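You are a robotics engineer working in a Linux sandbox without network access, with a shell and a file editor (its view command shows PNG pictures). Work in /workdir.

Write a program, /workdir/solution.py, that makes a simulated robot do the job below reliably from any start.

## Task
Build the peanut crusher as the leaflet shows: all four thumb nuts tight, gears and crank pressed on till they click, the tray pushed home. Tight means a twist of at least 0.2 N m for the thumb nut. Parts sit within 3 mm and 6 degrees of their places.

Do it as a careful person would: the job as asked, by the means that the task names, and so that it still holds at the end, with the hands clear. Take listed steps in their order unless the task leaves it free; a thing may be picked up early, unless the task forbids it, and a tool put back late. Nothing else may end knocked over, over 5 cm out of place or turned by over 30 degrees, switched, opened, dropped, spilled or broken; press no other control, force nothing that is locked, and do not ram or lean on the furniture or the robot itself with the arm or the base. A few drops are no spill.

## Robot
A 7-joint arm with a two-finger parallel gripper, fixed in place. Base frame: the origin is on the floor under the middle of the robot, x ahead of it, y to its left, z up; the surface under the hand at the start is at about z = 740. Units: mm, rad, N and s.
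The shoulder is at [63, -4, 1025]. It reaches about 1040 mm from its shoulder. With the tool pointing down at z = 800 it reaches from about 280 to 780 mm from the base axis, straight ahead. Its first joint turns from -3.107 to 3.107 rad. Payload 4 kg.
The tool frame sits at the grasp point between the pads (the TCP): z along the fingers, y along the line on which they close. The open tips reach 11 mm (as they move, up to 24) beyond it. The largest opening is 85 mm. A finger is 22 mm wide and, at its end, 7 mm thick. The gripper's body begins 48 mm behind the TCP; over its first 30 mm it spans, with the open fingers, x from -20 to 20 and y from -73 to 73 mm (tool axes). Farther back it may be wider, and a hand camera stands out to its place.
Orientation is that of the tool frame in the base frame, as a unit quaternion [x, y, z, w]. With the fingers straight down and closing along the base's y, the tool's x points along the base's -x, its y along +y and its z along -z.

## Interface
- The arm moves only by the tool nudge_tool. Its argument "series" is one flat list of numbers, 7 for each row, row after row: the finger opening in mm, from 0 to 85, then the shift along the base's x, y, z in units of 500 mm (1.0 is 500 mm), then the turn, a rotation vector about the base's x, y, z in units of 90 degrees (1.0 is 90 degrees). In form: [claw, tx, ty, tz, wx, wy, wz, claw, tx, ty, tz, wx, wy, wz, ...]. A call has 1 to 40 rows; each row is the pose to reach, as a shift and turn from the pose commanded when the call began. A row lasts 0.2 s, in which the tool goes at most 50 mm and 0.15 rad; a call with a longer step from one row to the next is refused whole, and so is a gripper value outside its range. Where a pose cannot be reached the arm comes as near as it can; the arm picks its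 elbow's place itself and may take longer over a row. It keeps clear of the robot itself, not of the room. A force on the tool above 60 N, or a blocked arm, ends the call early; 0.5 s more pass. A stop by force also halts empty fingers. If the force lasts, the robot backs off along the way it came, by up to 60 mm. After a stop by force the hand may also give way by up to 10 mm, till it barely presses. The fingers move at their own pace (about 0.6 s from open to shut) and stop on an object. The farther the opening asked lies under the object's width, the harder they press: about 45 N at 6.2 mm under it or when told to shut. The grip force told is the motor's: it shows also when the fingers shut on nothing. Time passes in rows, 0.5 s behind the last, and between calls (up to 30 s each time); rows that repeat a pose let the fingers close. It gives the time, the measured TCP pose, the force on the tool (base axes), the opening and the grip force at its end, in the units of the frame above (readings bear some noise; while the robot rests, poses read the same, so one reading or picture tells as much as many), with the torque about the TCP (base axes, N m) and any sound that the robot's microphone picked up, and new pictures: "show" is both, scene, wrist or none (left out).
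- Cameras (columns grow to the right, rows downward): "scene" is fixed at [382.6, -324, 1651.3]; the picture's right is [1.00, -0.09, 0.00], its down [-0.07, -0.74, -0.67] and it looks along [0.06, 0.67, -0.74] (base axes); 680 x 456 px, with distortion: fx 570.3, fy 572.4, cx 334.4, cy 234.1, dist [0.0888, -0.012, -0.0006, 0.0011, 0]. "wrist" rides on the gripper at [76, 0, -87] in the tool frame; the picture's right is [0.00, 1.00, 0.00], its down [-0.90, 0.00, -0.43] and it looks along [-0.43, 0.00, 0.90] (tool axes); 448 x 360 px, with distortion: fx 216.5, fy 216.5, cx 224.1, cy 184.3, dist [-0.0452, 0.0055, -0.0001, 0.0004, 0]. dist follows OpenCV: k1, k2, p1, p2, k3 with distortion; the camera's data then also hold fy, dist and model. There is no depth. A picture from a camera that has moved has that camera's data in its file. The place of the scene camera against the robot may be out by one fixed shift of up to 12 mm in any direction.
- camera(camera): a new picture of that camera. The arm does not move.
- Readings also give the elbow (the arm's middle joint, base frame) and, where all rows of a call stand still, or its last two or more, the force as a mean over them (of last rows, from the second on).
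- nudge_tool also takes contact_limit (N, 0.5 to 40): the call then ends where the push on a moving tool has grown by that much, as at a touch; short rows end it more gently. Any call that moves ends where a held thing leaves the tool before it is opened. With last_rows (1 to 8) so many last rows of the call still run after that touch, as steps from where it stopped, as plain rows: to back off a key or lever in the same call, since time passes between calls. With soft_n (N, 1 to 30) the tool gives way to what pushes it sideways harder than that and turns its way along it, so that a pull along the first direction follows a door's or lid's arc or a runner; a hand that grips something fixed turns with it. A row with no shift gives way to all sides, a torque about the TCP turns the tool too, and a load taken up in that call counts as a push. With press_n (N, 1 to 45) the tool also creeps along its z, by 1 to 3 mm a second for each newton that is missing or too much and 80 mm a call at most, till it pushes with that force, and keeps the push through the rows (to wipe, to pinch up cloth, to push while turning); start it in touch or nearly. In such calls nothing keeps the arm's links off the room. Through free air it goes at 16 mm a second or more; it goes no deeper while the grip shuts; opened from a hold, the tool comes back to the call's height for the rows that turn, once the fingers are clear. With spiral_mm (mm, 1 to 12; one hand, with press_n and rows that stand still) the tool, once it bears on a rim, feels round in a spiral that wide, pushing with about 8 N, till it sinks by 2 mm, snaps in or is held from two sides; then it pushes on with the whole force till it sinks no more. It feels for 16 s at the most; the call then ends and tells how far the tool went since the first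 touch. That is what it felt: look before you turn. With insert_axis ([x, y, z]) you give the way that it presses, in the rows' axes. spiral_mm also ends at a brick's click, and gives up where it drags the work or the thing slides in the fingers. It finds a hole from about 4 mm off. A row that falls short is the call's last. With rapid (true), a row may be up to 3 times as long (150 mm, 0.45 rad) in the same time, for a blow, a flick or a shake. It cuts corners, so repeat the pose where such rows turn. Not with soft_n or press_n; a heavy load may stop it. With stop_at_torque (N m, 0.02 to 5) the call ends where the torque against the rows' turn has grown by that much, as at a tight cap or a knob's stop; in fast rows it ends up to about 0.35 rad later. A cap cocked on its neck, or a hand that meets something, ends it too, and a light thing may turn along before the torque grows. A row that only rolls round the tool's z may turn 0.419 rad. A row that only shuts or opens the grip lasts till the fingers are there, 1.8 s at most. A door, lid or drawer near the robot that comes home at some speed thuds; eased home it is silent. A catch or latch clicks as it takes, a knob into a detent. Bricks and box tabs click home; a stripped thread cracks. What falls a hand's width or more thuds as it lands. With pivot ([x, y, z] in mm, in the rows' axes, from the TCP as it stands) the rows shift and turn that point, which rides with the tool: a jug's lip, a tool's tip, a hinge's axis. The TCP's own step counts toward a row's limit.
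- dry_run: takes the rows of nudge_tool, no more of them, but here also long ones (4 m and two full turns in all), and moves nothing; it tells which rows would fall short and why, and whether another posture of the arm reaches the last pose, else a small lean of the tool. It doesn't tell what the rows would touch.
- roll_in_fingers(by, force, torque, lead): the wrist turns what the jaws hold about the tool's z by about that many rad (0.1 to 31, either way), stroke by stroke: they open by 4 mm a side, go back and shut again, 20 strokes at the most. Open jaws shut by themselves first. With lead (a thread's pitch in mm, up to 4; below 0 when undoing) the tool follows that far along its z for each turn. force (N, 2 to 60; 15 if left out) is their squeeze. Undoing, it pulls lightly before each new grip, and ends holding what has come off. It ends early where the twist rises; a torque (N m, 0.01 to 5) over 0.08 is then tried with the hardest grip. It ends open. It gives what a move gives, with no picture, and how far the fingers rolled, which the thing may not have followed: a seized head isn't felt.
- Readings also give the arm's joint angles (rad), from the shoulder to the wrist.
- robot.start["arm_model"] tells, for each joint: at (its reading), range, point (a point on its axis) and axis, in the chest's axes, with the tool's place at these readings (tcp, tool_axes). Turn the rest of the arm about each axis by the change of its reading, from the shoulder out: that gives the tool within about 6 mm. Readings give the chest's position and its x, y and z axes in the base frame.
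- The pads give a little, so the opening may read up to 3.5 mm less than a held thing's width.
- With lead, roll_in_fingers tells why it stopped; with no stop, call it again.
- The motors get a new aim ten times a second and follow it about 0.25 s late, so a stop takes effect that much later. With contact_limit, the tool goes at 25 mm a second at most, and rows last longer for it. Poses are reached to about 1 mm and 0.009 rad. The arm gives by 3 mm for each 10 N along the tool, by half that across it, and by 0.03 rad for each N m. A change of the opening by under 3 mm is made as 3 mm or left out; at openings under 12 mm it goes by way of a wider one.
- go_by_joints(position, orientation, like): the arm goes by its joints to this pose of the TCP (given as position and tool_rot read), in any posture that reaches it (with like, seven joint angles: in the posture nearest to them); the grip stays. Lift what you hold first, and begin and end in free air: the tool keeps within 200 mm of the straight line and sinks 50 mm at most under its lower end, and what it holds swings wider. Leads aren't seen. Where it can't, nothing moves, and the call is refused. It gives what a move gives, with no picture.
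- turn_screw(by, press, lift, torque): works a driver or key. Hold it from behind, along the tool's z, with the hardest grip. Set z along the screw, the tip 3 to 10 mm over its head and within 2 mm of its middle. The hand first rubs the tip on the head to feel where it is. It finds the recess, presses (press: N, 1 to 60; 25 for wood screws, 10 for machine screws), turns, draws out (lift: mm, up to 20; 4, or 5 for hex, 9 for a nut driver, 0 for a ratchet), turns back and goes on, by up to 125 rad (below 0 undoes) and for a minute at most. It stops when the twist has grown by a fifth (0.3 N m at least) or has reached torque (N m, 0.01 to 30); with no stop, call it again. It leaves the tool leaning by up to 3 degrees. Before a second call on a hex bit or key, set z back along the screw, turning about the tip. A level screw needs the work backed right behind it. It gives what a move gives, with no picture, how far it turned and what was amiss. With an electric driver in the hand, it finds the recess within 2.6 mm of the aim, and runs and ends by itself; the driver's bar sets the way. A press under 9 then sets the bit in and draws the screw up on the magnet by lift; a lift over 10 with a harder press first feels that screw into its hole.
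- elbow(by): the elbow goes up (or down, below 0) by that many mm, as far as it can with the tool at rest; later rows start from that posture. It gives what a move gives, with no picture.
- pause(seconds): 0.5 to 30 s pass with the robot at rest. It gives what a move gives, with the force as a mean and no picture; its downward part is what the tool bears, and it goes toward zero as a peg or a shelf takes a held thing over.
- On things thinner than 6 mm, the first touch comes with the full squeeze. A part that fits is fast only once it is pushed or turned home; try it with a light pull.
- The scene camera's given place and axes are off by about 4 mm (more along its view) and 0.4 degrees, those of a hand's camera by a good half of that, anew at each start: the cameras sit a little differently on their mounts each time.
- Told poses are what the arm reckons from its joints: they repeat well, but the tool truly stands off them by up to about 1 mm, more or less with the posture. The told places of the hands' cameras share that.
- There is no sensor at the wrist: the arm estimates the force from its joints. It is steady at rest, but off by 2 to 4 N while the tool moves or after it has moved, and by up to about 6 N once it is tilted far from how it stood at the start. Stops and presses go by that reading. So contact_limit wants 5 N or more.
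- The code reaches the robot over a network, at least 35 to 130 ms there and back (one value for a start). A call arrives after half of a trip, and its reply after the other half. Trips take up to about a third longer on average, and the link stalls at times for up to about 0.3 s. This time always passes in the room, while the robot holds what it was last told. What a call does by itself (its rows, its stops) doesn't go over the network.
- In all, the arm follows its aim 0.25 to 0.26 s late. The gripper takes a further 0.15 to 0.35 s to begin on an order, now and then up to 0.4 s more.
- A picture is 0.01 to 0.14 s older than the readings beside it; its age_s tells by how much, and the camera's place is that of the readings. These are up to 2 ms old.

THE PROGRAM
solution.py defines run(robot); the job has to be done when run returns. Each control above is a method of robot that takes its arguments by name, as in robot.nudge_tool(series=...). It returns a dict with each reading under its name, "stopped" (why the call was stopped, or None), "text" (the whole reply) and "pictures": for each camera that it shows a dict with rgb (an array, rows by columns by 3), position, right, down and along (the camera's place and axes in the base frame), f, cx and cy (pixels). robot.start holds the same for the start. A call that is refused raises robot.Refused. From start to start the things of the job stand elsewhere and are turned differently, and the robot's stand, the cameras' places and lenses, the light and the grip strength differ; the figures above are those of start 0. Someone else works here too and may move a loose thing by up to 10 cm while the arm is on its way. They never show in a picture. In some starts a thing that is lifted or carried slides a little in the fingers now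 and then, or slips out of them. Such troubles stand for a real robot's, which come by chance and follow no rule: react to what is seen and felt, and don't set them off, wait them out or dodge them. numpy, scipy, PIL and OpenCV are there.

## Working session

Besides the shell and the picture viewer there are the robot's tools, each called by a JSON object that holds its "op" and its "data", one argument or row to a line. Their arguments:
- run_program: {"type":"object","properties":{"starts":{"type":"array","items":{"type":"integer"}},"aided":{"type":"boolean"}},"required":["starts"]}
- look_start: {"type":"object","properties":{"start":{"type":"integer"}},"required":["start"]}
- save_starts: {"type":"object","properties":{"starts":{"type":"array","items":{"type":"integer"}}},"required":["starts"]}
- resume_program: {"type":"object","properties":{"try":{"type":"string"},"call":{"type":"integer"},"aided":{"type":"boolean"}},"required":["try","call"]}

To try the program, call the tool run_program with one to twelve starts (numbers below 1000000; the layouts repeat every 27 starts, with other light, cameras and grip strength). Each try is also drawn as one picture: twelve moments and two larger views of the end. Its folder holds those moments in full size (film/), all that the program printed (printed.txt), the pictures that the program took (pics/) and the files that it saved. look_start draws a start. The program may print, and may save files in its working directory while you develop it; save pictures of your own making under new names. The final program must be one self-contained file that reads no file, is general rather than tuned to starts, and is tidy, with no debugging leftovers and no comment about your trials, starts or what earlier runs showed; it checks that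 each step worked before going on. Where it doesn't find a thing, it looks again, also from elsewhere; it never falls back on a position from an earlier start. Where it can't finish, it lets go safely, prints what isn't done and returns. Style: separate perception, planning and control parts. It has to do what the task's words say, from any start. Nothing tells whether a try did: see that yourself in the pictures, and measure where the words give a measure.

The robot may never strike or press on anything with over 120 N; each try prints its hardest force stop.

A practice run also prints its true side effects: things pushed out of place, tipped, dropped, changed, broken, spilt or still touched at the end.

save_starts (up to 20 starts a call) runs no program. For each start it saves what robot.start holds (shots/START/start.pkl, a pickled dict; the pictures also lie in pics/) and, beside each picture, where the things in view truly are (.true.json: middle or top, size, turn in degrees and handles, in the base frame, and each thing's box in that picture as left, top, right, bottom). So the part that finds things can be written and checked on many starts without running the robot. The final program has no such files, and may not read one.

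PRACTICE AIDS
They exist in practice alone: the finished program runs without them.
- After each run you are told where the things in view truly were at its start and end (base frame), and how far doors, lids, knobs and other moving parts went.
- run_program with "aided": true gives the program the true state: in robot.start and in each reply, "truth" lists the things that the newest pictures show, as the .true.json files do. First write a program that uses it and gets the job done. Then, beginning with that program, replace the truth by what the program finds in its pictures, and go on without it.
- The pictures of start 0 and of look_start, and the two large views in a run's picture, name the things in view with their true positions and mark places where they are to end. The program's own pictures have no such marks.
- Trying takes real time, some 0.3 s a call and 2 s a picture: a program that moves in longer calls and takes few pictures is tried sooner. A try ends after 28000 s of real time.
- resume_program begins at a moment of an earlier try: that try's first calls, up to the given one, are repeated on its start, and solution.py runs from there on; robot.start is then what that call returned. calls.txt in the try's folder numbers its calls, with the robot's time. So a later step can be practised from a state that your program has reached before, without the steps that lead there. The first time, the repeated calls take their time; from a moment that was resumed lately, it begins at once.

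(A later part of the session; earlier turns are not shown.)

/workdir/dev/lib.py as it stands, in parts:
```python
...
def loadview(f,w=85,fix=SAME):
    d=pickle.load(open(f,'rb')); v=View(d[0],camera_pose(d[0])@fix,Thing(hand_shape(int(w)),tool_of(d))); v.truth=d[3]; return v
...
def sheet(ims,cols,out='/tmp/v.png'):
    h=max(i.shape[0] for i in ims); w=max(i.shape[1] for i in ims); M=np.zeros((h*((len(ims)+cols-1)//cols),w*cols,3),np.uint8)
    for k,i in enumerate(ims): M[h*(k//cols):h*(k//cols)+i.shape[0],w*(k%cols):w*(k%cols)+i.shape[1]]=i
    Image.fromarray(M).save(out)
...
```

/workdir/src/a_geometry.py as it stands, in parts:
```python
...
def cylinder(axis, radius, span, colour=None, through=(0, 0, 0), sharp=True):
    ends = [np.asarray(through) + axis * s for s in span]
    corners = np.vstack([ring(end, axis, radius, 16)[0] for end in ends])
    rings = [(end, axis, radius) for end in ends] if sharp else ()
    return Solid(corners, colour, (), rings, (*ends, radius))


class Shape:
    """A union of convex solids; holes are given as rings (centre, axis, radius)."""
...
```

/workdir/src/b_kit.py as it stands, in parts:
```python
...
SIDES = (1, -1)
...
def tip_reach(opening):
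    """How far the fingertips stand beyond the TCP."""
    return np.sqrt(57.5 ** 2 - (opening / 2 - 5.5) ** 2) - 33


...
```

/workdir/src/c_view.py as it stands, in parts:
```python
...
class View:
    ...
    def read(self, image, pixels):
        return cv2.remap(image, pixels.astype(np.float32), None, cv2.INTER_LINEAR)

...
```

```bash
cd /workdir; cat src/a_geometry.py src/b_kit.py
```

```text
"""Builds the peanut crusher: blocks, rollers, bars, nuts, gears, crank, hopper and tray.

Lengths are in mm, angles in rad; a pose is a 4 x 4 matrix. The file has five parts: geometry,
the kit's models, perception, planning and control.
"""
from dataclasses import dataclass
from functools import cached_property, lru_cache
from itertools import product

import cv2
import numpy as np
from numpy.linalg import inv, norm
from scipy.spatial import ConvexHull
from scipy.spatial.transform import Rotation

# ======================================================================================
# Geometry
# ======================================================================================

TABLE = 740.0
X, Y, Z = np.eye(3)
SAME = np.eye(4)
DEG = np.pi / 180


def unit(v):
    return np.asarray(v, float) / np.maximum(norm(v, axis=-1, keepdims=True), 1e-9)


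def wrap(angle):
    return (angle + np.pi) % (2 * np.pi) - np.pi


def heading(v):
    return np.arctan2(v[1], v[0])


def rigid(rotation=np.eye(3), position=(0, 0, 0)):
    pose = np.eye(4)
    pose[:3, :3], pose[:3, 3] = rotation, position
    return pose


def shift(v):
    return rigid(position=v)


def turn(vector, centre=np.zeros(3)):
    """The turn by a rotation vector about a point."""
    rotation = cv2.Rodrigues(np.asarray(vector, float))[0]
    return rigid(rotation, centre - rotation @ centre)


def turn_between(a, b):
    """The rotation vector that takes the axes of pose a to those of pose b."""
    return Rotation.from_matrix(b[:3, :3] @ a[:3, :3].T).as_rotvec()


def align(a, b, centre=np.zeros(3)):
    """The least turn that takes direction a to direction b."""
    axis = np.cross(a, b)
    square = axis if norm(axis) > 1e-6 else np.cross(a, Y if abs(a[0]) > 0.9 else X)
    return turn(unit(square) * np.arctan2(norm(axis), np.dot(a, b)), centre)


def facing(z, y, position):
    """The pose with these z and y axes."""
    z = unit(z)
    x = unit(np.cross(y, z))
    return rigid(np.column_stack([x, np.cross(z, x), z]), position)


def blend(a, b, share):
    pose = turn(turn_between(a, b) * share) @ a
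    pose[:3, 3] = a[:3, 3] + (b[:3, 3] - a[:3, 3]) * share
    return pose


def apply(pose, points):
    return points @ pose[:3, :3].T + pose[:3, 3]


def spins(axis, count):
    return [turn(axis * 2 * np.pi * k / count) for k in range(count)]


def grid(radius, step):
    """Level offsets that fill a disc."""
    line = np.arange(-int(radius / step), int(radius / step) + 1) * step
    offsets = np.array([(x, y, 0.0) for x in line for y in line])
    return offsets[norm(offsets, axis=1) <= radius + 1e-6]


@dataclass
class Solid:
    """A convex piece: its corners, its straight or round edges, and a cylinder's barrel."""
    corners: np.ndarray
    colour: str = None
    lines: tuple = ()
    rings: tuple = ()
    barrel: tuple = None


def taper(low, high, z, colour=None):
    """The solid between two level rectangles (x0, x1, y0, y1) at the heights z."""
    corners = np.array([(r[i], r[j], h) for r, h in zip((low, high), z)
                        for j in (2, 3) for i in (0, 1)], float)
    lines = [(corners[k], corners[k + bit]) for k in range(8) for bit in (1, 2, 4) if not k & bit]
    return Solid(corners, colour, lines)


def box(x, y, z, colour=None):
    return taper((*x, *y), (*x, *y), z, colour)


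def ring(centre, axis, radius, count):
    """Points on a circle about one of the axes X, Y, Z, and the circle's direction at each."""
    u, v = np.roll(axis, 1), np.roll(axis, 2)
    angles = np.arange(count)[:, None] * 2 * np.pi / count
    outward = np.cos(angles) * u + np.sin(angles) * v
    return np.asarray(centre) + radius * outward, np.cross(axis, outward)


def cylinder(axis, radius, span, colour=None, through=(0, 0, 0), sharp=True):
    ends = [np.asarray(through) + axis * s for s in span]
    corners = np.vstack([ring(end, axis, radius, 16)[0] for end in ends])
    rings = [(end, axis, radius) for end in ends] if sharp else ()
    return Solid(corners, colour, (), rings, (*ends, radius))


class Shape:
    """A union of convex solids; holes are given as rings (centre, axis, radius)."""

    def __init__(self, solids, holes=(), step=2.0):
        self.solids, self.holes, self.step = solids, holes, step
        self.hulls = [ConvexHull(solid.corners) for solid in solids]
        planes = [np.unique(hull.equations.round(5), axis=0) for hull in self.hulls]
        self.planes = np.vstack(planes)
        self.firsts = np.cumsum([0] + [len(p) for p in planes[:-1]])
        self.corners = np.vstack([solid.corners for solid in solids])
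        self.centre = (self.corners.min(0) + self.corners.max(0)) / 2
        self.radius = norm(self.corners - self.centre, axis=1).max()

    def distance(self, points):
        """How far points lie outside; somewhat too little near corners."""
        heights = points @ self.planes[:, :3].T + self.planes[:, 3]
        return np.maximum.reduceat(heights, self.firsts, axis=1).min(axis=1)

    def hides(self, points, eye):
        """Which points the shape hides from the eye."""
        sight = eye - points
        nearest = np.clip(((self.centre - points) * sight).sum(1) / (sight ** 2).sum(1), 0, 1)
        hidden = norm(points + nearest[:, None] * sight - self.centre, axis=1) < self.radius
        if hidden.any():
            slopes = sight[hidden] @ self.planes[:, :3].T + 1e-9
            crossings = -(points[hidden] @ self.planes[:, :3].T + self.planes[:, 3] + 0.1) / slopes
            enter = np.maximum.reduceat(np.where(slopes < 0, crossings, 0), self.firsts, axis=1)
            leave = np.minimum.reduceat(np.where(slopes > 0, crossings, 1), self.firsts, axis=1)
            hidden[hidden] = (enter < leave).any(axis=1)
        return hidden

    @cached_property
    def skin(self):
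        """Points all over the surface, and the colour at each."""
        spacing, points, colours = 2 * self.step, [], []
        for solid, hull in zip(self.solids, self.hulls):
            patches = [solid.corners]
            for triangle in solid.corners[hull.simplices]:
                n = int(np.ptp(triangle, axis=0).max() / spacing * 1.5) + 1
                i, j = np.tril_indices(n + 1)
                patches.append(np.column_stack([n - i, i - j, j]) @ triangle / n)
            patch = np.vstack(patches)
            kept = np.unique(np.round(patch / spacing), axis=0, return_index=True)[1]
            points.append(patch[np.union1d(kept, range(len(solid.corners)))])
            colours += [solid.colour] * len(points[-1])
        return np.vstack(points), np.array(colours)

    @cached_property
    def creases(self):
        """Points on the sharp edges, and the edges' directions there."""
        def circle(centre, axis, radius):
            return ring(centre, axis, radius, max(8, int(2 * np.pi * radius / self.step)))

        pieces = [circle(*r) for solid in self.solids for r in solid.rings]
        for a, b in (line for solid in self.solids for line in solid.lines):
            n = max(1, int(norm(b - a) / self.step))
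            shares = (np.arange(n)[:, None] + 0.5) / n
            pieces.append((a + shares * (b - a), np.tile(unit(b - a), (n, 1))))
        points, along = (np.vstack(part) for part in zip(*pieces))
        u = unit(np.cross(along, (0.3, 0.5, 0.8)))
        v = np.cross(along, u)
        buried = np.mean([self.distance(points + 0.4 * (np.cos(a) * u + np.sin(a) * v)) < 0
                          for a in np.arange(36) * 10 * DEG], axis=0)
        sharp = (abs(buried - 0.5) > 0.06) & (buried < 0.9)
        once = np.unique(points[sharp].round(1), axis=0, return_index=True)[1]
        pieces = [(points[sharp][once], along[sharp][once])] + [circle(*h) for h in self.holes]
        return tuple(np.vstack(part) for part in zip(*pieces))

    def outline(self, eye):
        """The sharp edges and the flanks of the round pieces that show from the eye."""
        pieces = [self.creases]
        for a, b, radius in (solid.barrel for solid in self.solids if solid.barrel):
            axis, n = unit(b - a), max(1, int(norm(b - a) / self.step))
            toward = eye - a - axis * np.dot(eye - a, axis)
            lean = min(radius / max(norm(toward), 1e-6), 1.0)
            middle = a + (np.arange(n)[:, None] + 0.5) / n * (b - a) + radius * lean * unit(toward)
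            aside = radius * np.sqrt(1 - lean ** 2) * np.cross(axis, unit(toward))
            pieces += [(middle + side * aside, np.tile(axis, (n, 1))) for side in (1, -1)]
        points, along = (np.vstack(part) for part in zip(*pieces))
        shown = ~self.hides(points, eye)
        return points[shown], along[shown]


# ======================================================================================
# The hand and the kit
# ======================================================================================
# The frame's axes: x toward the gears, y toward the yellow stop, z up from the table.

SIDES = (1, -1)
QUARTERS = list(product(SIDES, SIDES))
WALL_X, STUD_Y, SHAFT_Y, SHAFT_Z = 50.5, 48.0, 18.7, 101.0


def span(side, near, far):
    return side * near, side * far


def tip_reach(opening):
    """How far the fingertips stand beyond the TCP."""
    return np.sqrt(57.5 ** 2 - (opening / 2 - 5.5) ** 2) - 33


@lru_cache(None)
def hand_shape(opening):
    """The gripper, its camera and the wrist in the tool's axes."""
    tip, gap = tip_reach(opening), opening / 2
    solids = [box((-20, 20), (-38, 38), (-100, -48)), cylinder(Z, 39, (-250, -85)),
              cylinder(Z, 47, (-350, -250)), box((-55, -32), (-20, 20), (-120, -83)),
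              box((62, 98), (-15, 15), (-145, -84)), box((38, 78), (-48, 48), (-168, -145))]
    for s in SIDES:
        solids += [box((-11, 11), span(s, gap, gap + 6.7), (tip - 37.5, tip)),
                   taper((-8, 8, *span(s, gap, gap + 14)), (-8, 8, *span(s, gap, gap + 10)),
                         (tip - 20, tip - 5)),
                   box((-9, 9), span(s, gap, gap + 15), (tip - 42, tip - 20)),
                   box((-14, 14), span(s, gap, gap + 28), (tip - 55, tip - 40)),
                   taper((-20, 20, *span(s, 6, 62 + gap / 4)), (-20, 20, *span(s, gap, gap + 30)),
                         (-90, tip - 48))]
    return Shape(solids, step=3)


def pad_shape(opening):
    """The two grey pads alone."""
    tip, gap = tip_reach(opening), opening / 2
    pads = [box((-11, 11), span(s, gap + 1.3, gap + 6.7), (tip - 37.5, tip)) for s in SIDES]
    for pad in pads:
        pad.lines = [(a, b) for a, b in pad.lines if a[0] > 0 and b[0] > 0 and a[2] < tip]
    return Shape(pads)


def frame_shape():
    solids = [box((-85, 85), (-75, 75), (0, 12), 'green'),
              box((-43, 43), (62.7, 68.5), (12, 60), 'yellow')]
    for s in SIDES:
        wall = span(s, 43.5, 57.5)
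        solids += [box(wall, (-62.5, 62.5), (12, 88), 'green')]
        solids += [box(wall, y, (88, 111.3), 'green') for y in ((-62.5, -31.4), (-6, 6), (31.4, 62.5))]
    solids += [cylinder(Z, 3, (111.3, 131), through=(s * WALL_X, t * STUD_Y, 0)) for s, t in QUARTERS]
    return Shape(solids, step=4)


def block_shape():
    solids = [box((-10.5, 10.5), (-12.15, 12.15), (0, 8), 'brass')]
    for s in SIDES:
        cheek = (-10.5, 10.5, *span(s, 5.55, 12.15))
        solids += [taper(cheek, cheek, (8, 20.4), 'brass'),
                   taper(cheek, (-10.5, 10.5, *span(s, 7.5, 12.15)), (20.4, 24), 'brass')]
    solids += [box(span(s, 7.7, 10.5), span(t, 12.15, 15), (0, 24), 'brass') for s, t in QUARTERS]
    return Shape(solids, step=1.5)


def roller_shape(colour, crank_end):
    solids = [cylinder(X, 17.5, (-38, 38), colour), cylinder(X, 5, (-61, -38)),
              cylinder(X, 5, (38, 62.5)), cylinder(X, 8, (62.5, 65)), cylinder(X, 5, (65, 77))]
    return Shape(solids + [cylinder(X, 3.9, (77, 94))] * crank_end)


def bar_shape():
    holes = [((0, s * STUD_Y, z), Z, 3.75) for s in SIDES for z in (0, 12)]
    return Shape([box((-8, 8), (-62, 62), (0, 12), 'red'), cylinder(Z, 3, (12, 21.5))], holes)


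def nut_shape():
    solids = [cylinder(Z, 12.1, (5, 15), 'black'), cylinder(Z, 7, (0, 5), 'black')]
    return Shape(solids, [((0, 0, z), Z, 3.35) for z in (0, 15)], step=1.2)


def gear_shape(radius, colour):
    bore = [((0, 0, z), Z, 5.25) for z in (-6, 6)]
    return Shape([cylinder(Z, radius, (-6, 6), colour)], bore, step=1.5)


def crank_shape():
    solids = [cylinder(X, 10, (0, 16)), box((0, 5), (6, 66), (-8, 8)),
              cylinder(X, 9.5, (14, 47), 'wood', (0, 57, 0), sharp=False),
              cylinder(X, 6, (5, 52), 'wood', (0, 57, 0), sharp=False)]
    return Shape(solids, [((x, 0, 0), X, 4.2) for x in (0, 16)], step=1.5)


def walls(low, high, z, thickness, colour=None):
    """Four walls between two rectangles, each given by its outer half sizes."""
    def long_wall(s, a, b):
        return (-a, a, *span(s, b - thickness, b))

    def short_wall(s, a, b):
        return (*span(s, a - thickness, a), -b, b)

    return [taper(wall(s, *low), wall(s, *high), z, colour)
            for s in SIDES for wall in (long_wall, short_wall)]


def hopper_shape():
    throat, rim = (38.7, 17.2), (62.2, 48.2)
    solids = walls(throat, throat, (0, 14), 3.2) + walls(throat, rim, (14, 61.4), 3.2)
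    solids += walls(rim, rim, (61.4, 81), 3.2) + [box(span(s, 38.7, 61), (-12, 12), (0, 4)) for s in SIDES]
    return Shape(solids, step=3)


def tray_shape():
    solids = [box((-41, 41), (-57.5, 57.5), (0, 2.5), 'orange'),
              box((-5.75, 5.75), (-84, -57.5), (20, 36), 'orange')]
    return Shape(solids + walls((41, 57.5), (41, 57.5), (0, 40), 2.3, 'orange'), step=3)


LEAFLET = Shape([taper((-208, 208, 0, 140), (-208, 208, 124, 140), (0, 279))], step=8)
ROLLER_REST = Shape([box((-36, 36), (-65, 65), (0, 12), 'wood')], step=4)


@dataclass(eq=False)
class Pinch:
    """A place to grip, in the part's axes: its middle, the line of closing and the width."""
    centre: tuple
    axis: np.ndarray
    width: float

    def holds(self, approach, depth, leans=(0,)):
        """Holds whose fingers point along approach, leaning about the line of closing."""
        for lean, side in product(np.multiply(leans, DEG), SIDES):
            z = turn(self.axis * lean)[:3, :3] @ approach
            beyond = (depth - 11 * abs(np.sin(lean))) / np.cos(lean) - tip_reach(self.width)
            yield Hold(facing(z, side * self.axis, self.centre + z * beyond), self.width)


@dataclass(eq=False)
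class Hold:
    """The tool's pose in the part's axes, and the width between the pads."""
    tool: np.ndarray
    width: float


@dataclass(eq=False)
class Kind:
    name: str
    shape: Shape
    colour: str         # by which it is noticed
    ups: list           # its own directions that can point up at rest; first, as it is laid out
    twins: list         # turns about its origin that leave it the same
    pinches: list       # where it can be gripped to move it about
    holds: list = ()    # the holds in which it can be fitted, the best first
    seats: list = ()    # its places, in the frame's axes
    rolls: list = ()    # further turns that it may have at its place
    way_in: np.ndarray = None    # the last stretch to its place, in the frame's axes
    depth: float = 0    # the part of that stretch in which it is guided


def round_pinches(axis, centre, width):
    across = np.roll(axis, 1)
    return [Pinch(centre, spin[:3, :3] @ across, width) for spin in spins(axis, 24)[:12]]


def roller_kind(name, colour, y):
    pinches = round_pinches(X, (2, 0, 0), 35)
    holds = [*pinches[0].holds(-Z, 7), *pinches[0].holds(-Z, 4.5)]
    return Kind(name, roller_shape(colour, y < 0), colour, [Z], spins(X, 36), pinches, holds,
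                [shift((0, y, SHAFT_Z))], way_in=-30 * Z, depth=16)


def gear_kind(name, radius, width, colour, y, depth):
    pinches = round_pinches(Z, (0, 0, 0), width)
    twins = [spin @ flip for spin in spins(Z, 24) for flip in spins(X, 2)]
    return Kind(name, gear_shape(radius, colour), colour, [Z, X], twins, pinches,
                list(pinches[0].holds(-Z, 4))[:1], [shift((72.5, y, SHAFT_Z)) @ turn(Y * np.pi / 2)],
                way_in=-(depth + 14) * X, depth=depth)


HALF_TURNS = spins(Z, 2)
FRAME = Kind('frame', frame_shape(), 'green', [Z], [SAME],
             [Pinch((s * WALL_X, 0, 92), X, 14) for s in SIDES]
             + [Pinch((s * WALL_X, t * 52, 66), X, 14) for s, t in QUARTERS])
BLOCK = Kind('bearing block', block_shape(), 'brass', [Z, Y, X, -Z], HALF_TURNS,
             [Pinch((0, 0, 12), X, 21), Pinch((0, 0, 12), Y, 30), Pinch((0, 0, 12), Z, 24)],
             list(Pinch((0, 0, 12), X, 21).holds(-Z, 8, (0, 15, -15))),
             [shift((s * WALL_X, t * SHAFT_Y, 88)) for s, t in QUARTERS], way_in=-35 * Z, depth=23.3)
SILVER = roller_kind('long silver roller', 'steel', -SHAFT_Y)
BLACK = roller_kind('short black roller', 'black', SHAFT_Y)
BAR = Kind('clamp bar', bar_shape(), 'red', [Z, X], HALF_TURNS,
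           [Pinch((0, y, 6), X, 16) for y in (0, 25, -25)] + [Pinch((0, y, 6), Z, 12) for y in (16, -16)],
           list(Pinch((0, 0, 8), X, 16).holds(-Z, 2.2)),
           [shift((s * WALL_X, 0, 112)) for s in SIDES], way_in=-31 * Z, depth=19)
NUT = Kind('thumb nut', nut_shape(), 'black', [Z, -Z, X], spins(Z, 24), round_pinches(Z, (0, 0, 10), 24.4),
           list(Pinch((0, 0, 10), X, 24.4).holds(-Z, 6))[:1],
           [shift((s * WALL_X, t * STUD_Y, 124)) for s, t in QUARTERS], way_in=-19 * Z, depth=7)
WHITE = gear_kind('small white gear', 14.8, 28.5, 'white', -SHAFT_Y, 27.5)
BLUE = gear_kind('large blue gear', 22.0, 42.0, 'blue', SHAFT_Y, 10.5)
CRANK = Kind('crank', crank_shape(), 'wood', [Z, -Z, X], [SAME],
             [Pinch((17, 0, 0), Y, 20), Pinch((2.5, 30, 0), X, 5), Pinch((28, 57, 0), Y, 19)],
             [hold for z in (Z, -Z) for hold in Pinch((17, 0, 0), Y, 20).holds(z, 6)],
             [shift((80, -SHAFT_Y, SHAFT_Z))], spins(X, 24), way_in=-28 * X, depth=14)
HOPPER = Kind('hopper', hopper_shape(), None, [Z, unit((0, 61.4, -36)), Y, X, -Z], HALF_TURNS,
              [Pinch((x, s * 46.6, 73), Y, 3.2) for s in SIDES for x in (0, 30, -30)]
              + [Pinch((s * 60.6, y, 73), X, 3.2) for s in SIDES for y in (0, 22, -22)],
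              list(Pinch((0, 46.6, 73), Y, 3.2).holds(-Z, 8, (0, 15, -15))),
              [shift((0, 0, 124))], way_in=-28 * Z, depth=9.5)
TRAY = Kind('catch tray', tray_shape(), 'orange', [Z, X, -Z], [SAME],
            [Pinch((0, -73, 28), X, 11.5), Pinch((0, 56.3, 28), Y, 2.3)]
            + [Pinch((s * 39.8, y, 28), X, 2.3) for s in SIDES for y in (0, 30, -30)],
            list(Pinch((0, -75, 28), X, 11.5).holds(-Z, 10, (25, 35, 45))),
            [shift((0, 5.2, 12))], way_in=145 * Y, depth=125)
STEPS = [BLOCK, BLACK, SILVER, BAR, NUT, WHITE, BLUE, CRANK, HOPPER, TRAY]


@dataclass(eq=False)
class Thing:
    """Something on the table; once it has a seat, it is part of the crusher."""
    shape: Shape
    pose: np.ndarray
    kind: Kind = None
    seat: np.ndarray = None

    @property
    def centre(self):
        return apply(self.pose, self.shape.centre)


def resting(shape, turned, spot, floor=TABLE):
    """The pose in which the shape, turned so, lies on the floor with its middle over the spot."""
    rotation = turned[:3, :3]
    middle, lowest = rotation @ shape.centre, (shape.corners @ rotation[2]).min()
    return rigid(rotation, (spot[0] - middle[0], spot[1] - middle[1], floor - lowest))
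```

```bash
cd /workdir; cat src/c_view.py dev/lib.py dev/t2.py
```

```text
# ======================================================================================
# Perception
# ======================================================================================

EDGE_BINS = 12
FLAT = (30, 30, 0.3, 0.002, 0.002, 1)    # how freely a thing on the table shifts and turns
LOOSE = (30, 30, 30, 1, 1, 1)


def camera_pose(picture):
    axes = np.column_stack([picture[name] for name in ('right', 'down', 'along')])
    return rigid(Rotation.from_matrix(axes).as_matrix(), picture['position'])


class View:
    """A picture with its camera's pose; a wrist picture also has the hand that shows in it."""

    def __init__(self, picture, pose, hand=None):
        self.rgb = np.asarray(picture['rgb'], np.float32)[..., :3]
        self.pose, self.hand = pose, hand
        self.focus = np.array([picture['f'], picture.get('fy', picture['f'])], float)
        self.middle = np.array([picture['cx'], picture['cy']], float)
        self.lens = np.array(picture.get('dist', np.zeros(5)), float)
        self.size = np.array(self.rgb.shape[1::-1])

    @property
    def eye(self):
        return self.pose[:3, 3]

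    def project(self, points):
        """Pixels of points; those behind the camera or far aside fall outside the picture."""
        local = (points - self.eye) @ self.pose[:3, :3]
        depth = np.maximum(local[..., 2], 1e-3)
        x, y = np.clip(local[..., 0] / depth, -1.7, 1.7), np.clip(local[..., 1] / depth, -1.7, 1.7)
        k1, k2, p1, p2, k3 = self.lens
        r = x * x + y * y
        scale = 1 + r * (k1 + r * (k2 + r * k3))
        bent = (x * scale + 2 * p1 * x * y + p2 * (r + 2 * x * x),
                y * scale + 2 * p2 * x * y + p1 * (r + 2 * y * y))
        return np.stack(bent, axis=-1) * self.focus + self.middle

    def inside(self, pixels, border=3):
        return ((pixels > border) & (pixels < self.size - 1 - border)).all(axis=-1)

    def shows(self, points, screens=()):
        """Which points are in the picture and not behind the hand or one of the screens."""
        shown = self.inside(self.project(points))
        for thing in [*screens, *([self.hand] if self.hand else [])]:
            local = inv(thing.pose)
            shown[shown] = ~thing.shape.hides(apply(local, points[shown]), apply(local, self.eye))
        return shown

    def scale(self, point):
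        """The size of a pixel at a point."""
        return norm(point - self.eye) / self.focus[0]

    def read(self, image, pixels):
        return cv2.remap(image, pixels.astype(np.float32), None, cv2.INTER_LINEAR)

    @cached_property
    def slopes(self):
        """The gradient of the colour channel that changes most at each pixel."""
        smooth = cv2.GaussianBlur(self.rgb, (0, 0), 0.7)
        dx, dy = (cv2.Sobel(smooth, cv2.CV_32F, *order) / 8 for order in ((1, 0), (0, 1)))
        best = (dx ** 2 + dy ** 2).argmax(axis=2)[..., None]
        return tuple(np.take_along_axis(d, best, axis=2)[..., 0] for d in (dx, dy))

    @cached_property
    def grain(self):
        return max(float(np.percentile(np.hypot(*self.slopes), 35)), 0.4)

    @cached_property
    def edge_nearness(self):
        """For each direction, how near each pixel is to an edge that runs that way (0 to 1)."""
        dx, dy = self.slopes
        gain = 10 / self.grain
        edges = cv2.Canny((dx * gain).astype(np.int16), (dy * gain).astype(np.int16), 22, 40,
                          L2gradient=True) > 0
        angle, maps = np.arctan2(dy, dx), []
        for k in range(EDGE_BINS):
            fitting = edges & (abs(wrap(2 * (angle - k * np.pi / EDGE_BINS))) < 44 * DEG)
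            away = cv2.distanceTransform((~fitting).astype(np.uint8), cv2.DIST_L2, 3)
            maps.append(np.exp(-0.5 * (np.minimum(away, 9) / 1.2) ** 2))
        return np.array(maps)

    def edges_of(self, shape, pose, screens):
        """The shape's edges that show: points, pixels, normals in the picture, and weights."""
        points, along = shape.outline(apply(inv(pose), self.eye))
        points, along = apply(pose, points), along @ pose[:3, :3].T
        shown = self.shows(points, screens)
        points, along = points[shown], along[shown]
        pixels = self.project(points)
        run = (self.project(points + along * 0.1) - pixels) * 10 * shape.step
        return points, pixels, unit(run[:, ::-1] * (-1, 1)), np.minimum(norm(run, axis=1), 3)

    def nearness(self, pixels, normals):
        bins = np.round(np.arctan2(normals[:, 1], normals[:, 0]) * EDGE_BINS / np.pi).astype(int)
        cells = np.clip(np.round(pixels).astype(int), 0, self.size - 1)
        return self.edge_nearness[bins % EDGE_BINS, cells[..., 1], cells[..., 0]]

    def edge_offsets(self, pixels, normals, reach):
        """How far along each normal the most likely edge lies, and how strong it is."""
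        steps = np.arange(-reach - 1, reach + 1.01, 0.25)
        line = pixels[:, None] + steps[:, None] * normals[:, None]
        aside = (normals[:, ::-1] * (-1, 1))[:, None]
        profile = sum(cv2.remap(self.rgb, (line + k * aside).astype(np.float32), None, cv2.INTER_CUBIC)
                      for k in (-1, 0, 1)) / 3
        rise = norm(profile[:, 4:] - profile[:, :-4], axis=2)
        before, here, after, steps = rise[:, :-2], rise[:, 1:-1], rise[:, 2:], steps[3:-3]
        peaks = np.where((here >= before) & (here > after), here, 0)
        best = np.arange(len(pixels)), (peaks * np.exp(-0.5 * (steps / (0.6 * reach)) ** 2)).argmax(axis=1)
        bend = np.minimum(before[best] - 2 * here[best] + after[best], -1e-6)
        return steps[best[1]] + np.clip((before[best] - after[best]) / bend, -2, 2) / 8, peaks[best]

    def pulls(self, shape, pose, screens, reach, axes):
        """Normal equations for the small motion, in the given axes, that lays the shape on its edges."""
        points, pixels, normals, weights = self.edges_of(shape, pose, screens)
        if len(points) < 5:
            return np.zeros((6, 6)), np.zeros(6)
        offsets, strength = self.edge_offsets(pixels, normals, reach)
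        weights = weights / max(weights.sum(), 120) * 600
        weights *= np.clip(strength / (5 * self.grain) - 0.6, 0, 1) / (1 + (offsets / (0.3 * reach)) ** 2) ** 2
        rates = np.column_stack([((self.project(points + 0.1 * axis) - pixels) * normals).sum(axis=1) * 10
                                 for axis in axes[:3, :3].T])
        rows = np.hstack([rates, np.cross(apply(inv(axes), points), rates)])
        return rows.T @ (rows * weights[:, None]), rows.T @ (weights * offsets)


def motion(step):
    return shift(step[:3]) @ turn(step[3:])


def fit(views, shape, pose, screens=(), spread=FLAT, axes=SAME, reaches=(3, 2.5, 2, 1.5, 1.5)):
    """The pose near the given one that fits the pictures' edges; spread is how far it may be off."""
    stiffness, total = np.diag(1 / np.square(spread)), np.zeros(6)
    for reach in reaches:
        here = rigid(axes[:3, :3], apply(pose, shape.centre))
        matrices, vectors = zip(*[view.pulls(shape, pose, screens, reach, here) for view in views])
        step = np.linalg.solve(sum(matrices) + stiffness, sum(vectors) - stiffness @ total)
        pose, total = here @ motion(step) @ inv(here) @ pose, total + step
    return pose


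def edge_match(views, shape, pose, screens=(), offsets=np.zeros((1, 3))):
    """The share of the shape's outline that lies on edges, for each small offset of the pose."""
    found, length, centre = np.zeros(len(offsets)), 1e-6, apply(pose, shape.centre)
    for view in views:
        points, pixels, normals, weights = view.edges_of(shape, pose, screens)
        if len(points):
            middle = points.mean(axis=0)
            moves = view.project(middle + offsets) - view.project(middle)
            found += view.nearness(pixels + moves[:, None], normals) @ weights
            length += weights.sum()
    return found / (length + 15)


import os,glob,pickle,sys,time
os.environ['OMP_NUM_THREADS']=os.environ['OPENBLAS_NUM_THREADS']='1'
for _f in sorted(glob.glob('/workdir/src/[a-z]_*.py')): exec(compile(open(_f).read(),_f,'exec'))
np.set_printoptions(suppress=True,linewidth=200,precision=2)
from PIL import Image
def tool_of(d): return rigid(Rotation.from_quat(d[2]).as_matrix(),d[1])
def loadview(f,w=85,fix=SAME):
    d=pickle.load(open(f,'rb')); v=View(d[0],camera_pose(d[0])@fix,Thing(hand_shape(int(w)),tool_of(d))); v.truth=d[3]; return v
def overlay(v,things,screens=(),zoom=2,crop=None,gamma=.75,size=None):
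    im=(255*(v.rgb/255)**gamma).astype(np.uint8); P=[v.edges_of(t.shape,t.pose,[s for s in screens if s is not t])[1] for t in things]; o=np.zeros(2)
    if size:
        A=np.vstack(P) if sum(map(len,P)) else np.array([[0,0],v.size]); lo,hi=A.min(0)-6,A.max(0)+6; zoom=size/max(hi-lo); o=(lo+hi)/2-size/2/zoom; sz=(size,size)
    else: sz=tuple(int(x*zoom) for x in v.size)
    im=cv2.warpAffine(im,np.array([[zoom,0,-zoom*o[0]],[0,zoom,-zoom*o[1]]]),sz,flags=cv2.INTER_CUBIC)
    for p in P:
        for q in p: cv2.circle(im,tuple(int(x) for x in (q-o)*zoom*16),12,(255,0,255),-1,cv2.LINE_AA,4)
    return im
def sheet(ims,cols,out='/tmp/v.png'):
    h=max(i.shape[0] for i in ims); w=max(i.shape[1] for i in ims); M=np.zeros((h*((len(ims)+cols-1)//cols),w*cols,3),np.uint8)
    for k,i in enumerate(ims): M[h*(k//cols):h*(k//cols)+i.shape[0],w*(k%cols):w*(k%cols)+i.shape[1]]=i
    Image.fromarray(M).save(out)
def label(im,t): cv2.putText(im,str(t),(3,12),0,.45,(255,255,0),1,cv2.LINE_AA); return im
KINDS={k.name:k for k in STEPS}; KINDS['crusher frame']=FRAME
def ypr(T): return np.r_[T[:3,3],np.degrees(Rotation.from_matrix(T[:3,:3]).as_euler('ZYX'))]
from lib import *
t=time.time()
for k in [FRAME]+STEPS: print(k.name,len(k.shape.planes),len(k.shape.creases[0]),len(k.shape.skin[0]),end=' | ')
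print(len(hand_shape(85).skin[0]),time.time()-t)
ims=[]
for f,w in (('014_start114/white_hover',28),('020_start114/pre',46),('008_start111/s3',85)):
    v=loadview(f'../runs/{f}.pkl',w); h=v.hand; v.hand=None
    im=overlay(v,[h],zoom=1.3); v.hand=h
    ims.append(im)
sheet(ims,3)
```

```bash
cd /workdir; python - <<'E'
import re
p='src/b_kit.py'; s=open(p).read()
s=s.replace('''@lru_cache(None)
def hand_shape(opening):
    """The gripper, its camera and the wrist in the tool's axes."""
    tip, gap = tip_reach(opening), opening / 2
    solids = [box((-20, 20), (-38, 38), (-100, -48)), cylinder(Z, 39, (-250, -85)),
              cylinder(Z, 47, (-350, -250)), box((-55, -32), (-20, 20), (-120, -83)),
              box((62, 98), (-15, 15), (-145, -84)), box((38, 78), (-48, 48), (-168, -145))]
    for s in SIDES:''','''WRIST = Shape([cylinder(Z, 39, (-250, -85)), cylinder(Z, 47, (-350, -250)),
               box((-55, -32), (-20, 20), (-120, -83)), box((62, 98), (-15, 15), (-145, -84)),
               box((38, 78), (-48, 48), (-168, -145))], step=6)


@lru_cache(None)
def hand_shape(opening):
    """The gripper in the tool's axes; the camera and the arm's end behind it are WRIST."""
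    tip, gap = tip_reach(opening), opening / 2
    solids = [box((-20, 20), (-38, 38), (-100, -48))]
    for s in SIDES:''')
open(p,'w').write(s)
E
cd dev; python t2.py; ls ../start0/pics ../runs/008_start111 ../runs/014_start114
```

```text
frame 132 1112 2308 | bearing block 54 440 706 | short black roller 90 248 821 | long silver roller 108 272 887 | clamp bar 24 366 516 | thumb nut 36 232 412 | small white gear 18 164 314 | large blue gear 18 226 554 | crank 60 291 1128 | hopper 84 998 1654 | catch tray 36 518 1525 | 1706 0.2540879249572754
../runs/008_start111:
c0.pkl
c1.pkl
c2.pkl
c3.pkl
calls.txt
film
film.png
log.txt
pics
printed.txt
s0.pkl
s1.pkl
s2.pkl
s3.pkl
s4.pkl
s5.pkl
sc0.pkl
sc5.pkl
solution.py
start.pkl

../runs/014_start114:
calls.txt
film
film.png
log.txt
nut1_done.pkl
nut1_held.pkl
nut1_hover.pkl
nut1_pre.pkl
nut2_done.pkl
nut2_held.pkl
nut2_hover.pkl
nut2_pre.pkl
nut3_done.pkl
nut3_held.pkl
nut3_hover.pkl
nut3_pre.pkl
pics
printed.txt
solution.py
white_held.pkl
white_hover.pkl
white_on.pkl
white_pre.pkl
white_sc.pkl

../start0/pics:
000_scene.json
000_scene.png
000_wrist.json
000_wrist.png
```

View /tmp/v.png

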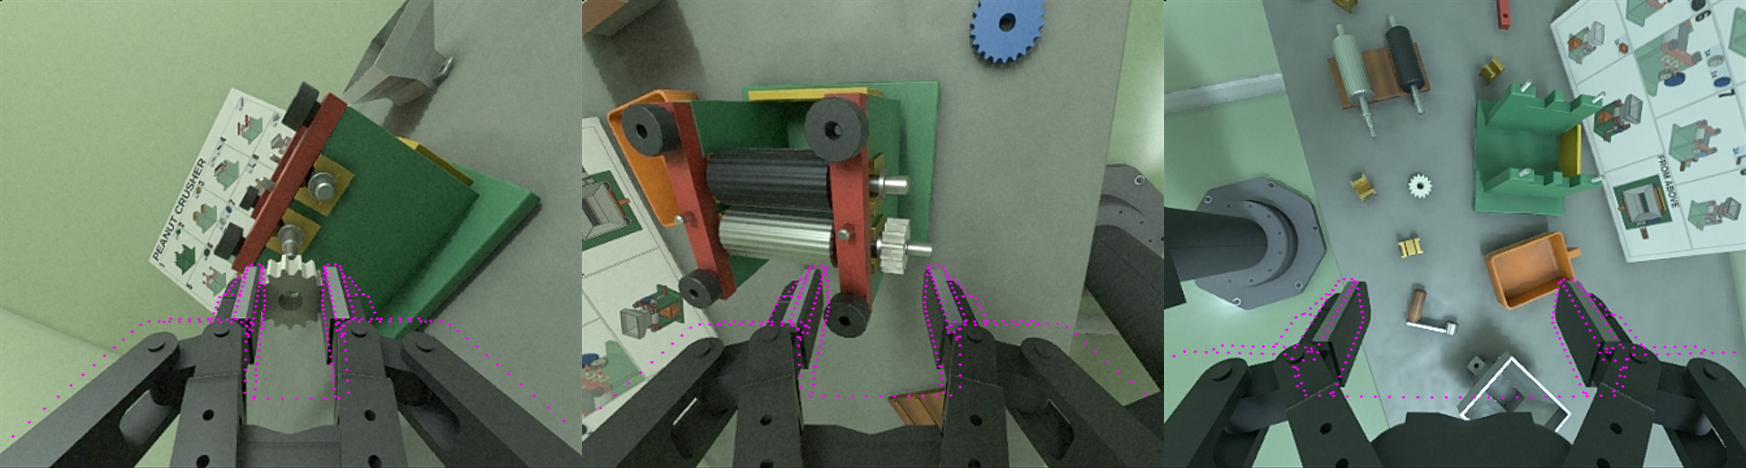

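View /workdir/start0/pics/000_scene.png

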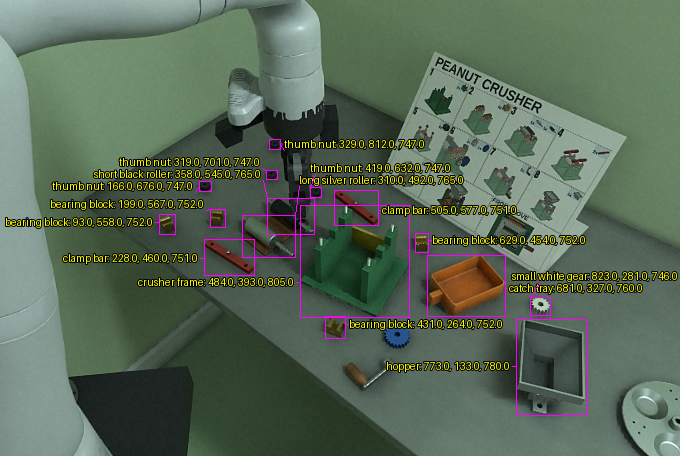

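```bash
cd /workdir; for s in 109 110 111 112 113 114; do ls -l --time-style=full-iso runs/008_start$s/{start.pkl,c3.pkl} | awk '{print $7,$9}'; done; tail -3 runs/008_start109/calls.txt; for r in 009 010 014; do ls -l --time-style=full-iso -t runs/${r}_start114/*.pkl | awk '{print $7,$9}' | sed -n '1p;$p'; tail -1 runs/${r}_start114/calls.txt; done; cat dev/base.py | head -120
```

```text
22:38:42.710089867 runs/008_start109/c3.pkl
22:38:19.696547296 runs/008_start109/start.pkl
22:38:40.199308054 runs/008_start110/c3.pkl
22:38:19.654518948 runs/008_start110/start.pkl
22:38:51.410676955 runs/008_start111/c3.pkl
22:38:27.973215762 runs/008_start111/start.pkl
22:38:52.095000855 runs/008_start112/c3.pkl
22:38:28.895560997 runs/008_start112/start.pkl
22:38:42.052386923 runs/008_start113/c3.pkl
22:38:19.923525372 runs/008_start113/start.pkl
22:38:40.025793664 runs/008_start114/c3.pkl
22:38:19.621953320 runs/008_start114/start.pkl
26 33.2 s nudge_tool
27 34.6 s nudge_tool
28 34.7 s camera
22:43:51.023845097 runs/009_start114/blk3_done.pkl
22:42:32.302098258 runs/009_start114/blk0_pre.pkl
61 78.8 s camera
22:52:36.410691701 runs/010_start114/nut0_r2.pkl
22:46:40.902334291 runs/010_start114/blk3_pre.pkl
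160 384.8 s camera
23:31:14.471188064 runs/014_start114/white_on.pkl
23:17:52.924525450 runs/014_start114/nut1_pre.pkl
231 1018.3 s camera
import numpy as np, pickle, os, sys, time
from scipy.spatial.transform import Rotation as Rot
CAM_P=np.array([76,0,-87.]); 
CAM_R=np.array([[0,1,0],[-0.9027,0,-0.4304],[-0.4304,0,0.9027]])
def unit(v): v=np.asarray(v,float); return v/np.linalg.norm(v)
def wrap(a): return (a+np.pi)%(2*np.pi)-np.pi
def Rz(a): return Rot.from_rotvec([0,0,a]).as_matrix()
def Ry(a): return Rot.from_rotvec([0,a,0]).as_matrix()
def Rx(a): return Rot.from_rotvec([a,0,0]).as_matrix()
def down(h,tilt=0):
    """tool x (camera side) along heading h; tilt>0 lowers the camera"""
    return Rz(h)@np.diag([1,-1,-1.])@Ry(-tilt)
class Arm:
    def __init__(s,robot):
        s.r=robot; s.take(robot.start); s.sync(); s.w=85; s.n=0
    def take(s,x):
        s.last=x; s.p=np.array(x['position'],float); s.R=Rot.from_quat(x['tool_rot']).as_matrix(); s.q=np.array(x['joint angles']); return x
    def sync(s): s.cp=s.p.copy(); s.cR=s.R.copy()
    def rows(s,poses,**k):
        rows=[[w,*((p-s.cp)/500),*(Rot.from_matrix(R@s.cR.T).as_rotvec()/(np.pi/2))] for p,R,w in poses]
        x=s.take(s.r.nudge_tool(series=[float(v) for r in rows for v in r],**k))
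        p,R,w=poses[-1]; s.cp,s.cR=p,R
        e=np.linalg.norm(s.p-p); er=Rot.from_matrix(s.R@R.T).as_rotvec()
        print('go',np.round(p,1),'err',np.round(s.p-p,1),'rot',np.round(er,3),x['stopped'],x.get('heard',''),'F',x['force'],'w',x['gripper_width'],x['grasp_force'],'t',x['time'],'q',s.q)
        if x['stopped'] or 'out of reach' in x['text']: print('   TEXT',x['text'].replace('\n',' | ')); s.sync()
        return x
    def go(s,p,R=None,w=None,step=45,astep=0.14,hold=0,**k):
        R=s.cR if R is None else R; p=np.asarray(p,float)
        if w is not None: s.w=w
        d=p-s.cp; rv=Rot.from_matrix(R@s.cR.T).as_rotvec()
        n=int(max(1,np.ceil(np.linalg.norm(d)/step),np.ceil(np.linalg.norm(rv)/astep)))
        return s.rows([(s.cp+d*min(i+1,n)/n,Rot.from_rotvec(rv*min(i+1,n)/n).as_matrix()@s.cR,s.w) for i in range(n+hold)],**k)
    def heading(s): y=s.cR[:,1]; return np.arctan2(y[0],-y[1])
    def turn_to(s,p,h,tilt=0):
        h0=s.heading(); az0=np.arctan2(s.cp[1],s.cp[0]-60); az1=np.arctan2(p[1],p[0]-60)
        h0=az0+s.q[6]+wrap(h0-az0-s.q[6]); h1=az1+wrap(h-az1)
        n=int(np.ceil(abs(h1-h0)/2.6+1e-9)); p0=s.cp.copy()
        for i in range(1,n+1): x=s.go(p0+(np.asarray(p)-p0)*i/n,down(h0+(h1-h0)*i/n,tilt*(i==n)))
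        return x
    def snap(s,name,cam='wrist'):
        x=s.r.camera(camera=cam); pickle.dump((x['pictures'][cam],s.last['position'],s.last['tool_rot'],x.get('truth')),open(f'{name}.pkl','wb')); return x
```

```bash
cd /workdir; cat dev/lay.py dev/map.py; cat runs/008_start109/solution.py | tail -40
```

```text
import json,numpy as np,os,pickle
def things(s):
    out=[]
    for k in (s%27,s%27+27):
        for f in ('scene','wrist'):
            p=f'/workdir/shots/{k}/pics/000_{f}.true.json'
            if os.path.exists(p):
                for t in json.load(open(p))['things']:
                    if not any(o['name']==t['name'] and o['centre']==t['centre'] for o in out): out.append(t)
    return out
if __name__=='__main__':
  import collections
  R=collections.defaultdict(list)
  for s in range(27):
    T=things(s); f=[t for t in T if t['name']=='crusher frame'][0]; c=np.array(f['centre'][:2])-[60,0]; az=np.degrees(np.arctan2(c[1],c[0]))
    P=np.array([t['centre'][:2] for t in T])-[60,0]; A=np.degrees(np.arctan2(P[:,1],P[:,0])); r=np.hypot(*P.T)
    print(s,len(T),'frame r %d az %d rel %d'%(np.hypot(*c),az,(f['yaw']-az+180)%360-180),'az %d..%d r %d..%d'%(A.min(),A.max(),r.min(),r.max()),[(t['name'].split()[-1],int(x)) for t,x in zip(T,r) if x>725])
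import numpy as np,cv2,sys
from lay import things
col={'crusher frame':(0,140,0),'bearing block':(0,170,200),'long silver roller':(160,160,160),'short black roller':(0,0,0),'clamp bar':(0,0,220),'hopper':(90,90,90),'catch tray':(0,120,255),'thumb nut':(0,0,0),'small white gear':(200,200,200),'large blue gear':(255,0,0),'crank':(40,70,130),'leaflet':(200,0,200),'roller rest':(100,150,200)}
def draw(s,S=0.27):
    T=things(s); im=np.full((370,310,3),255,np.uint8)
    f=[t for t in T if t['name']=='crusher frame'][0]; c=np.array(f['centre'][:2])-[60,0]; az=np.arctan2(c[1],c[0])
    def P(p):
        q=np.array(p[:2])-[60,0]; x=q[0]*np.cos(az)+q[1]*np.sin(az); y=-q[0]*np.sin(az)+q[1]*np.cos(az); return (int(190-y*S),int(330-x*S))
    for r in(300,500,720): cv2.circle(im,P([60,0]),int(r*S),(220,220,220))
    for t in T:
        a=np.radians(t['yaw']); u=np.array([np.cos(a),np.sin(a)]); v=np.array([-u[1],u[0]]); c=np.array(t['centre'][:2]); sx,sy=t['size'][:2]
        if 'roller' in t['name'] and 'rest' not in t['name']: sx,sy=sorted((sx,sy))[::-1] if 0 else (sx,sy)
        pts=np.array([P(c+u*sx/2*i+v*sy/2*j) for i,j in((1,1),(1,-1),(-1,-1),(-1,1))]); cv2.polylines(im,[pts],True,col.get(t['name'],(255,200,0)),1,cv2.LINE_AA)
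        if t['name']=='crusher frame': cv2.line(im,P(c),P(c+u*130),(0,140,0),1,cv2.LINE_AA)
    cv2.putText(im,str(s),(5,20),0,.6,(0,0,0)); cv2.circle(im,P([60,0]),4,(0,0,0),-1); return im
if __name__=='__main__':
    L=[int(v) for v in sys.argv[2:]]; ims=[draw(s) for s in L]
    while len(ims)%5: ims.append(ims[0]*0)
    cv2.imwrite(sys.argv[1],np.vstack([np.hstack(ims[i:i+5]) for i in range(0,len(ims),5)]))
        s.last=x; s.p=np.array(x['position'],float); s.R=Rot.from_quat(x['tool_rot']).as_matrix(); s.q=np.array(x['joint angles']); return x
    def sync(s): s.cp=s.p.copy(); s.cR=s.R.copy()
    def rows(s,poses,**k):
        rows=[[w,*((p-s.cp)/500),*(Rot.from_matrix(R@s.cR.T).as_rotvec()/(np.pi/2))] for p,R,w in poses]
        x=s.take(s.r.nudge_tool(series=[float(v) for r in rows for v in r],**k))
        p,R,w=poses[-1]; s.cp,s.cR=p,R
        e=np.linalg.norm(s.p-p); er=Rot.from_matrix(s.R@R.T).as_rotvec()
        print('go',np.round(p,1),'err',np.round(s.p-p,1),'rot',np.round(er,3),x['stopped'],'F',x['force'],'w',x['gripper_width'],x['grasp_force'],'t',x['time'],'q',s.q)
        if x['stopped'] or e>8 or np.linalg.norm(er)>0.05: print('   TEXT',x['text'].replace('\n',' | ')); s.sync()
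        return x
    def go(s,p,R=None,w=None,step=45,astep=0.14,hold=0,**k):
        R=s.cR if R is None else R; p=np.asarray(p,float)
        if w is not None: s.w=w
        d=p-s.cp; rv=Rot.from_matrix(R@s.cR.T).as_rotvec()
        n=int(max(1,np.ceil(np.linalg.norm(d)/step),np.ceil(np.linalg.norm(rv)/astep)))
        return s.rows([(s.cp+d*min(i+1,n)/n,Rot.from_rotvec(rv*min(i+1,n)/n).as_matrix()@s.cR,s.w) for i in range(n+hold)],**k)
    def heading(s): y=s.cR[:,1]; return np.arctan2(y[0],-y[1])
    def turn_to(s,p,h,tilt=0):
        h0=s.heading(); az0=np.arctan2(s.cp[1],s.cp[0]-60); az1=np.arctan2(p[1],p[0]-60)
        h0=az0+s.q[6]+wrap(h0-az0-s.q[6]); h1=az1+wrap(h-az1)
        n=int(np.ceil(abs(h1-h0)/2.6+1e-9)); p0=s.cp.copy()
        for i in range(1,n+1): x=s.go(p0+(np.asarray(p)-p0)*i/n,down(h0+(h1-h0)*i/n,tilt*(i==n)))
        return x
    def snap(s,name,cam='wrist'):
        x=s.r.camera(camera=cam); pickle.dump((x['pictures'][cam],s.last['position'],s.last['tool_rot'],x.get('truth')),open(f'{name}.pkl','wb')); return x
def run(robot):
    import io,contextlib
    with open('log.txt','w') as f, contextlib.redirect_stdout(f):
        a=Arm(robot); fr=[t for t in robot.start['truth'] if t['name']=='crusher frame'][0]; c=np.array(fr['centre']); az=np.arctan2(c[1],c[0]-60)
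        pickle.dump(robot.start,open('start.pkl','wb'))
        for k,d in enumerate((55,33,11,-11,-33,-55)):
            h=az+np.radians(d); e=np.array([np.cos(h),np.sin(h),0]); t=np.array([-e[1],e[0],0]); al=unit(e*.21-[0,0,1]); dn=-t; C=np.array([np.cross(dn,al),dn,al]); u,_,v=np.linalg.svd(C.T@CAM_R); R=u@v
            p=np.array([60,0,1150])+e*450-R@CAM_P
            if k==0: a.turn_to(p,h+np.pi/2)
            a.go(p,R,hold=1); a.snap(f's{k}')
            if k in(0,5): a.snap(f'sc{k}','scene')
        for k,(d,w) in enumerate(((2.3,85),(.8,50),(-.8,25),(-2.3,85))):
            p=np.array([c[0],c[1],920.]); 
            if k==0: a.turn_to(p+[0,0,30],az+d)
            a.w=w; a.turn_to(p,az+d); a.go(a.cp,hold=3); a.snap(f'c{k}')
```

```bash
cd /workdir/dev; cat > t3.py <<'E'
from lib import *
ims=[]
for s in (109,112):
  for k in range(6):
    v=loadview(f'../runs/008_start{s}/s{k}.pkl'); ims.append(v.rgb.astype(np.uint8))
sheet(ims,4)
E
python t3.py; python map.py /tmp/m.png 0 1 2 3 4 5 6 7 8 9 10 11 12 13 14
```

```text
(no output)
```

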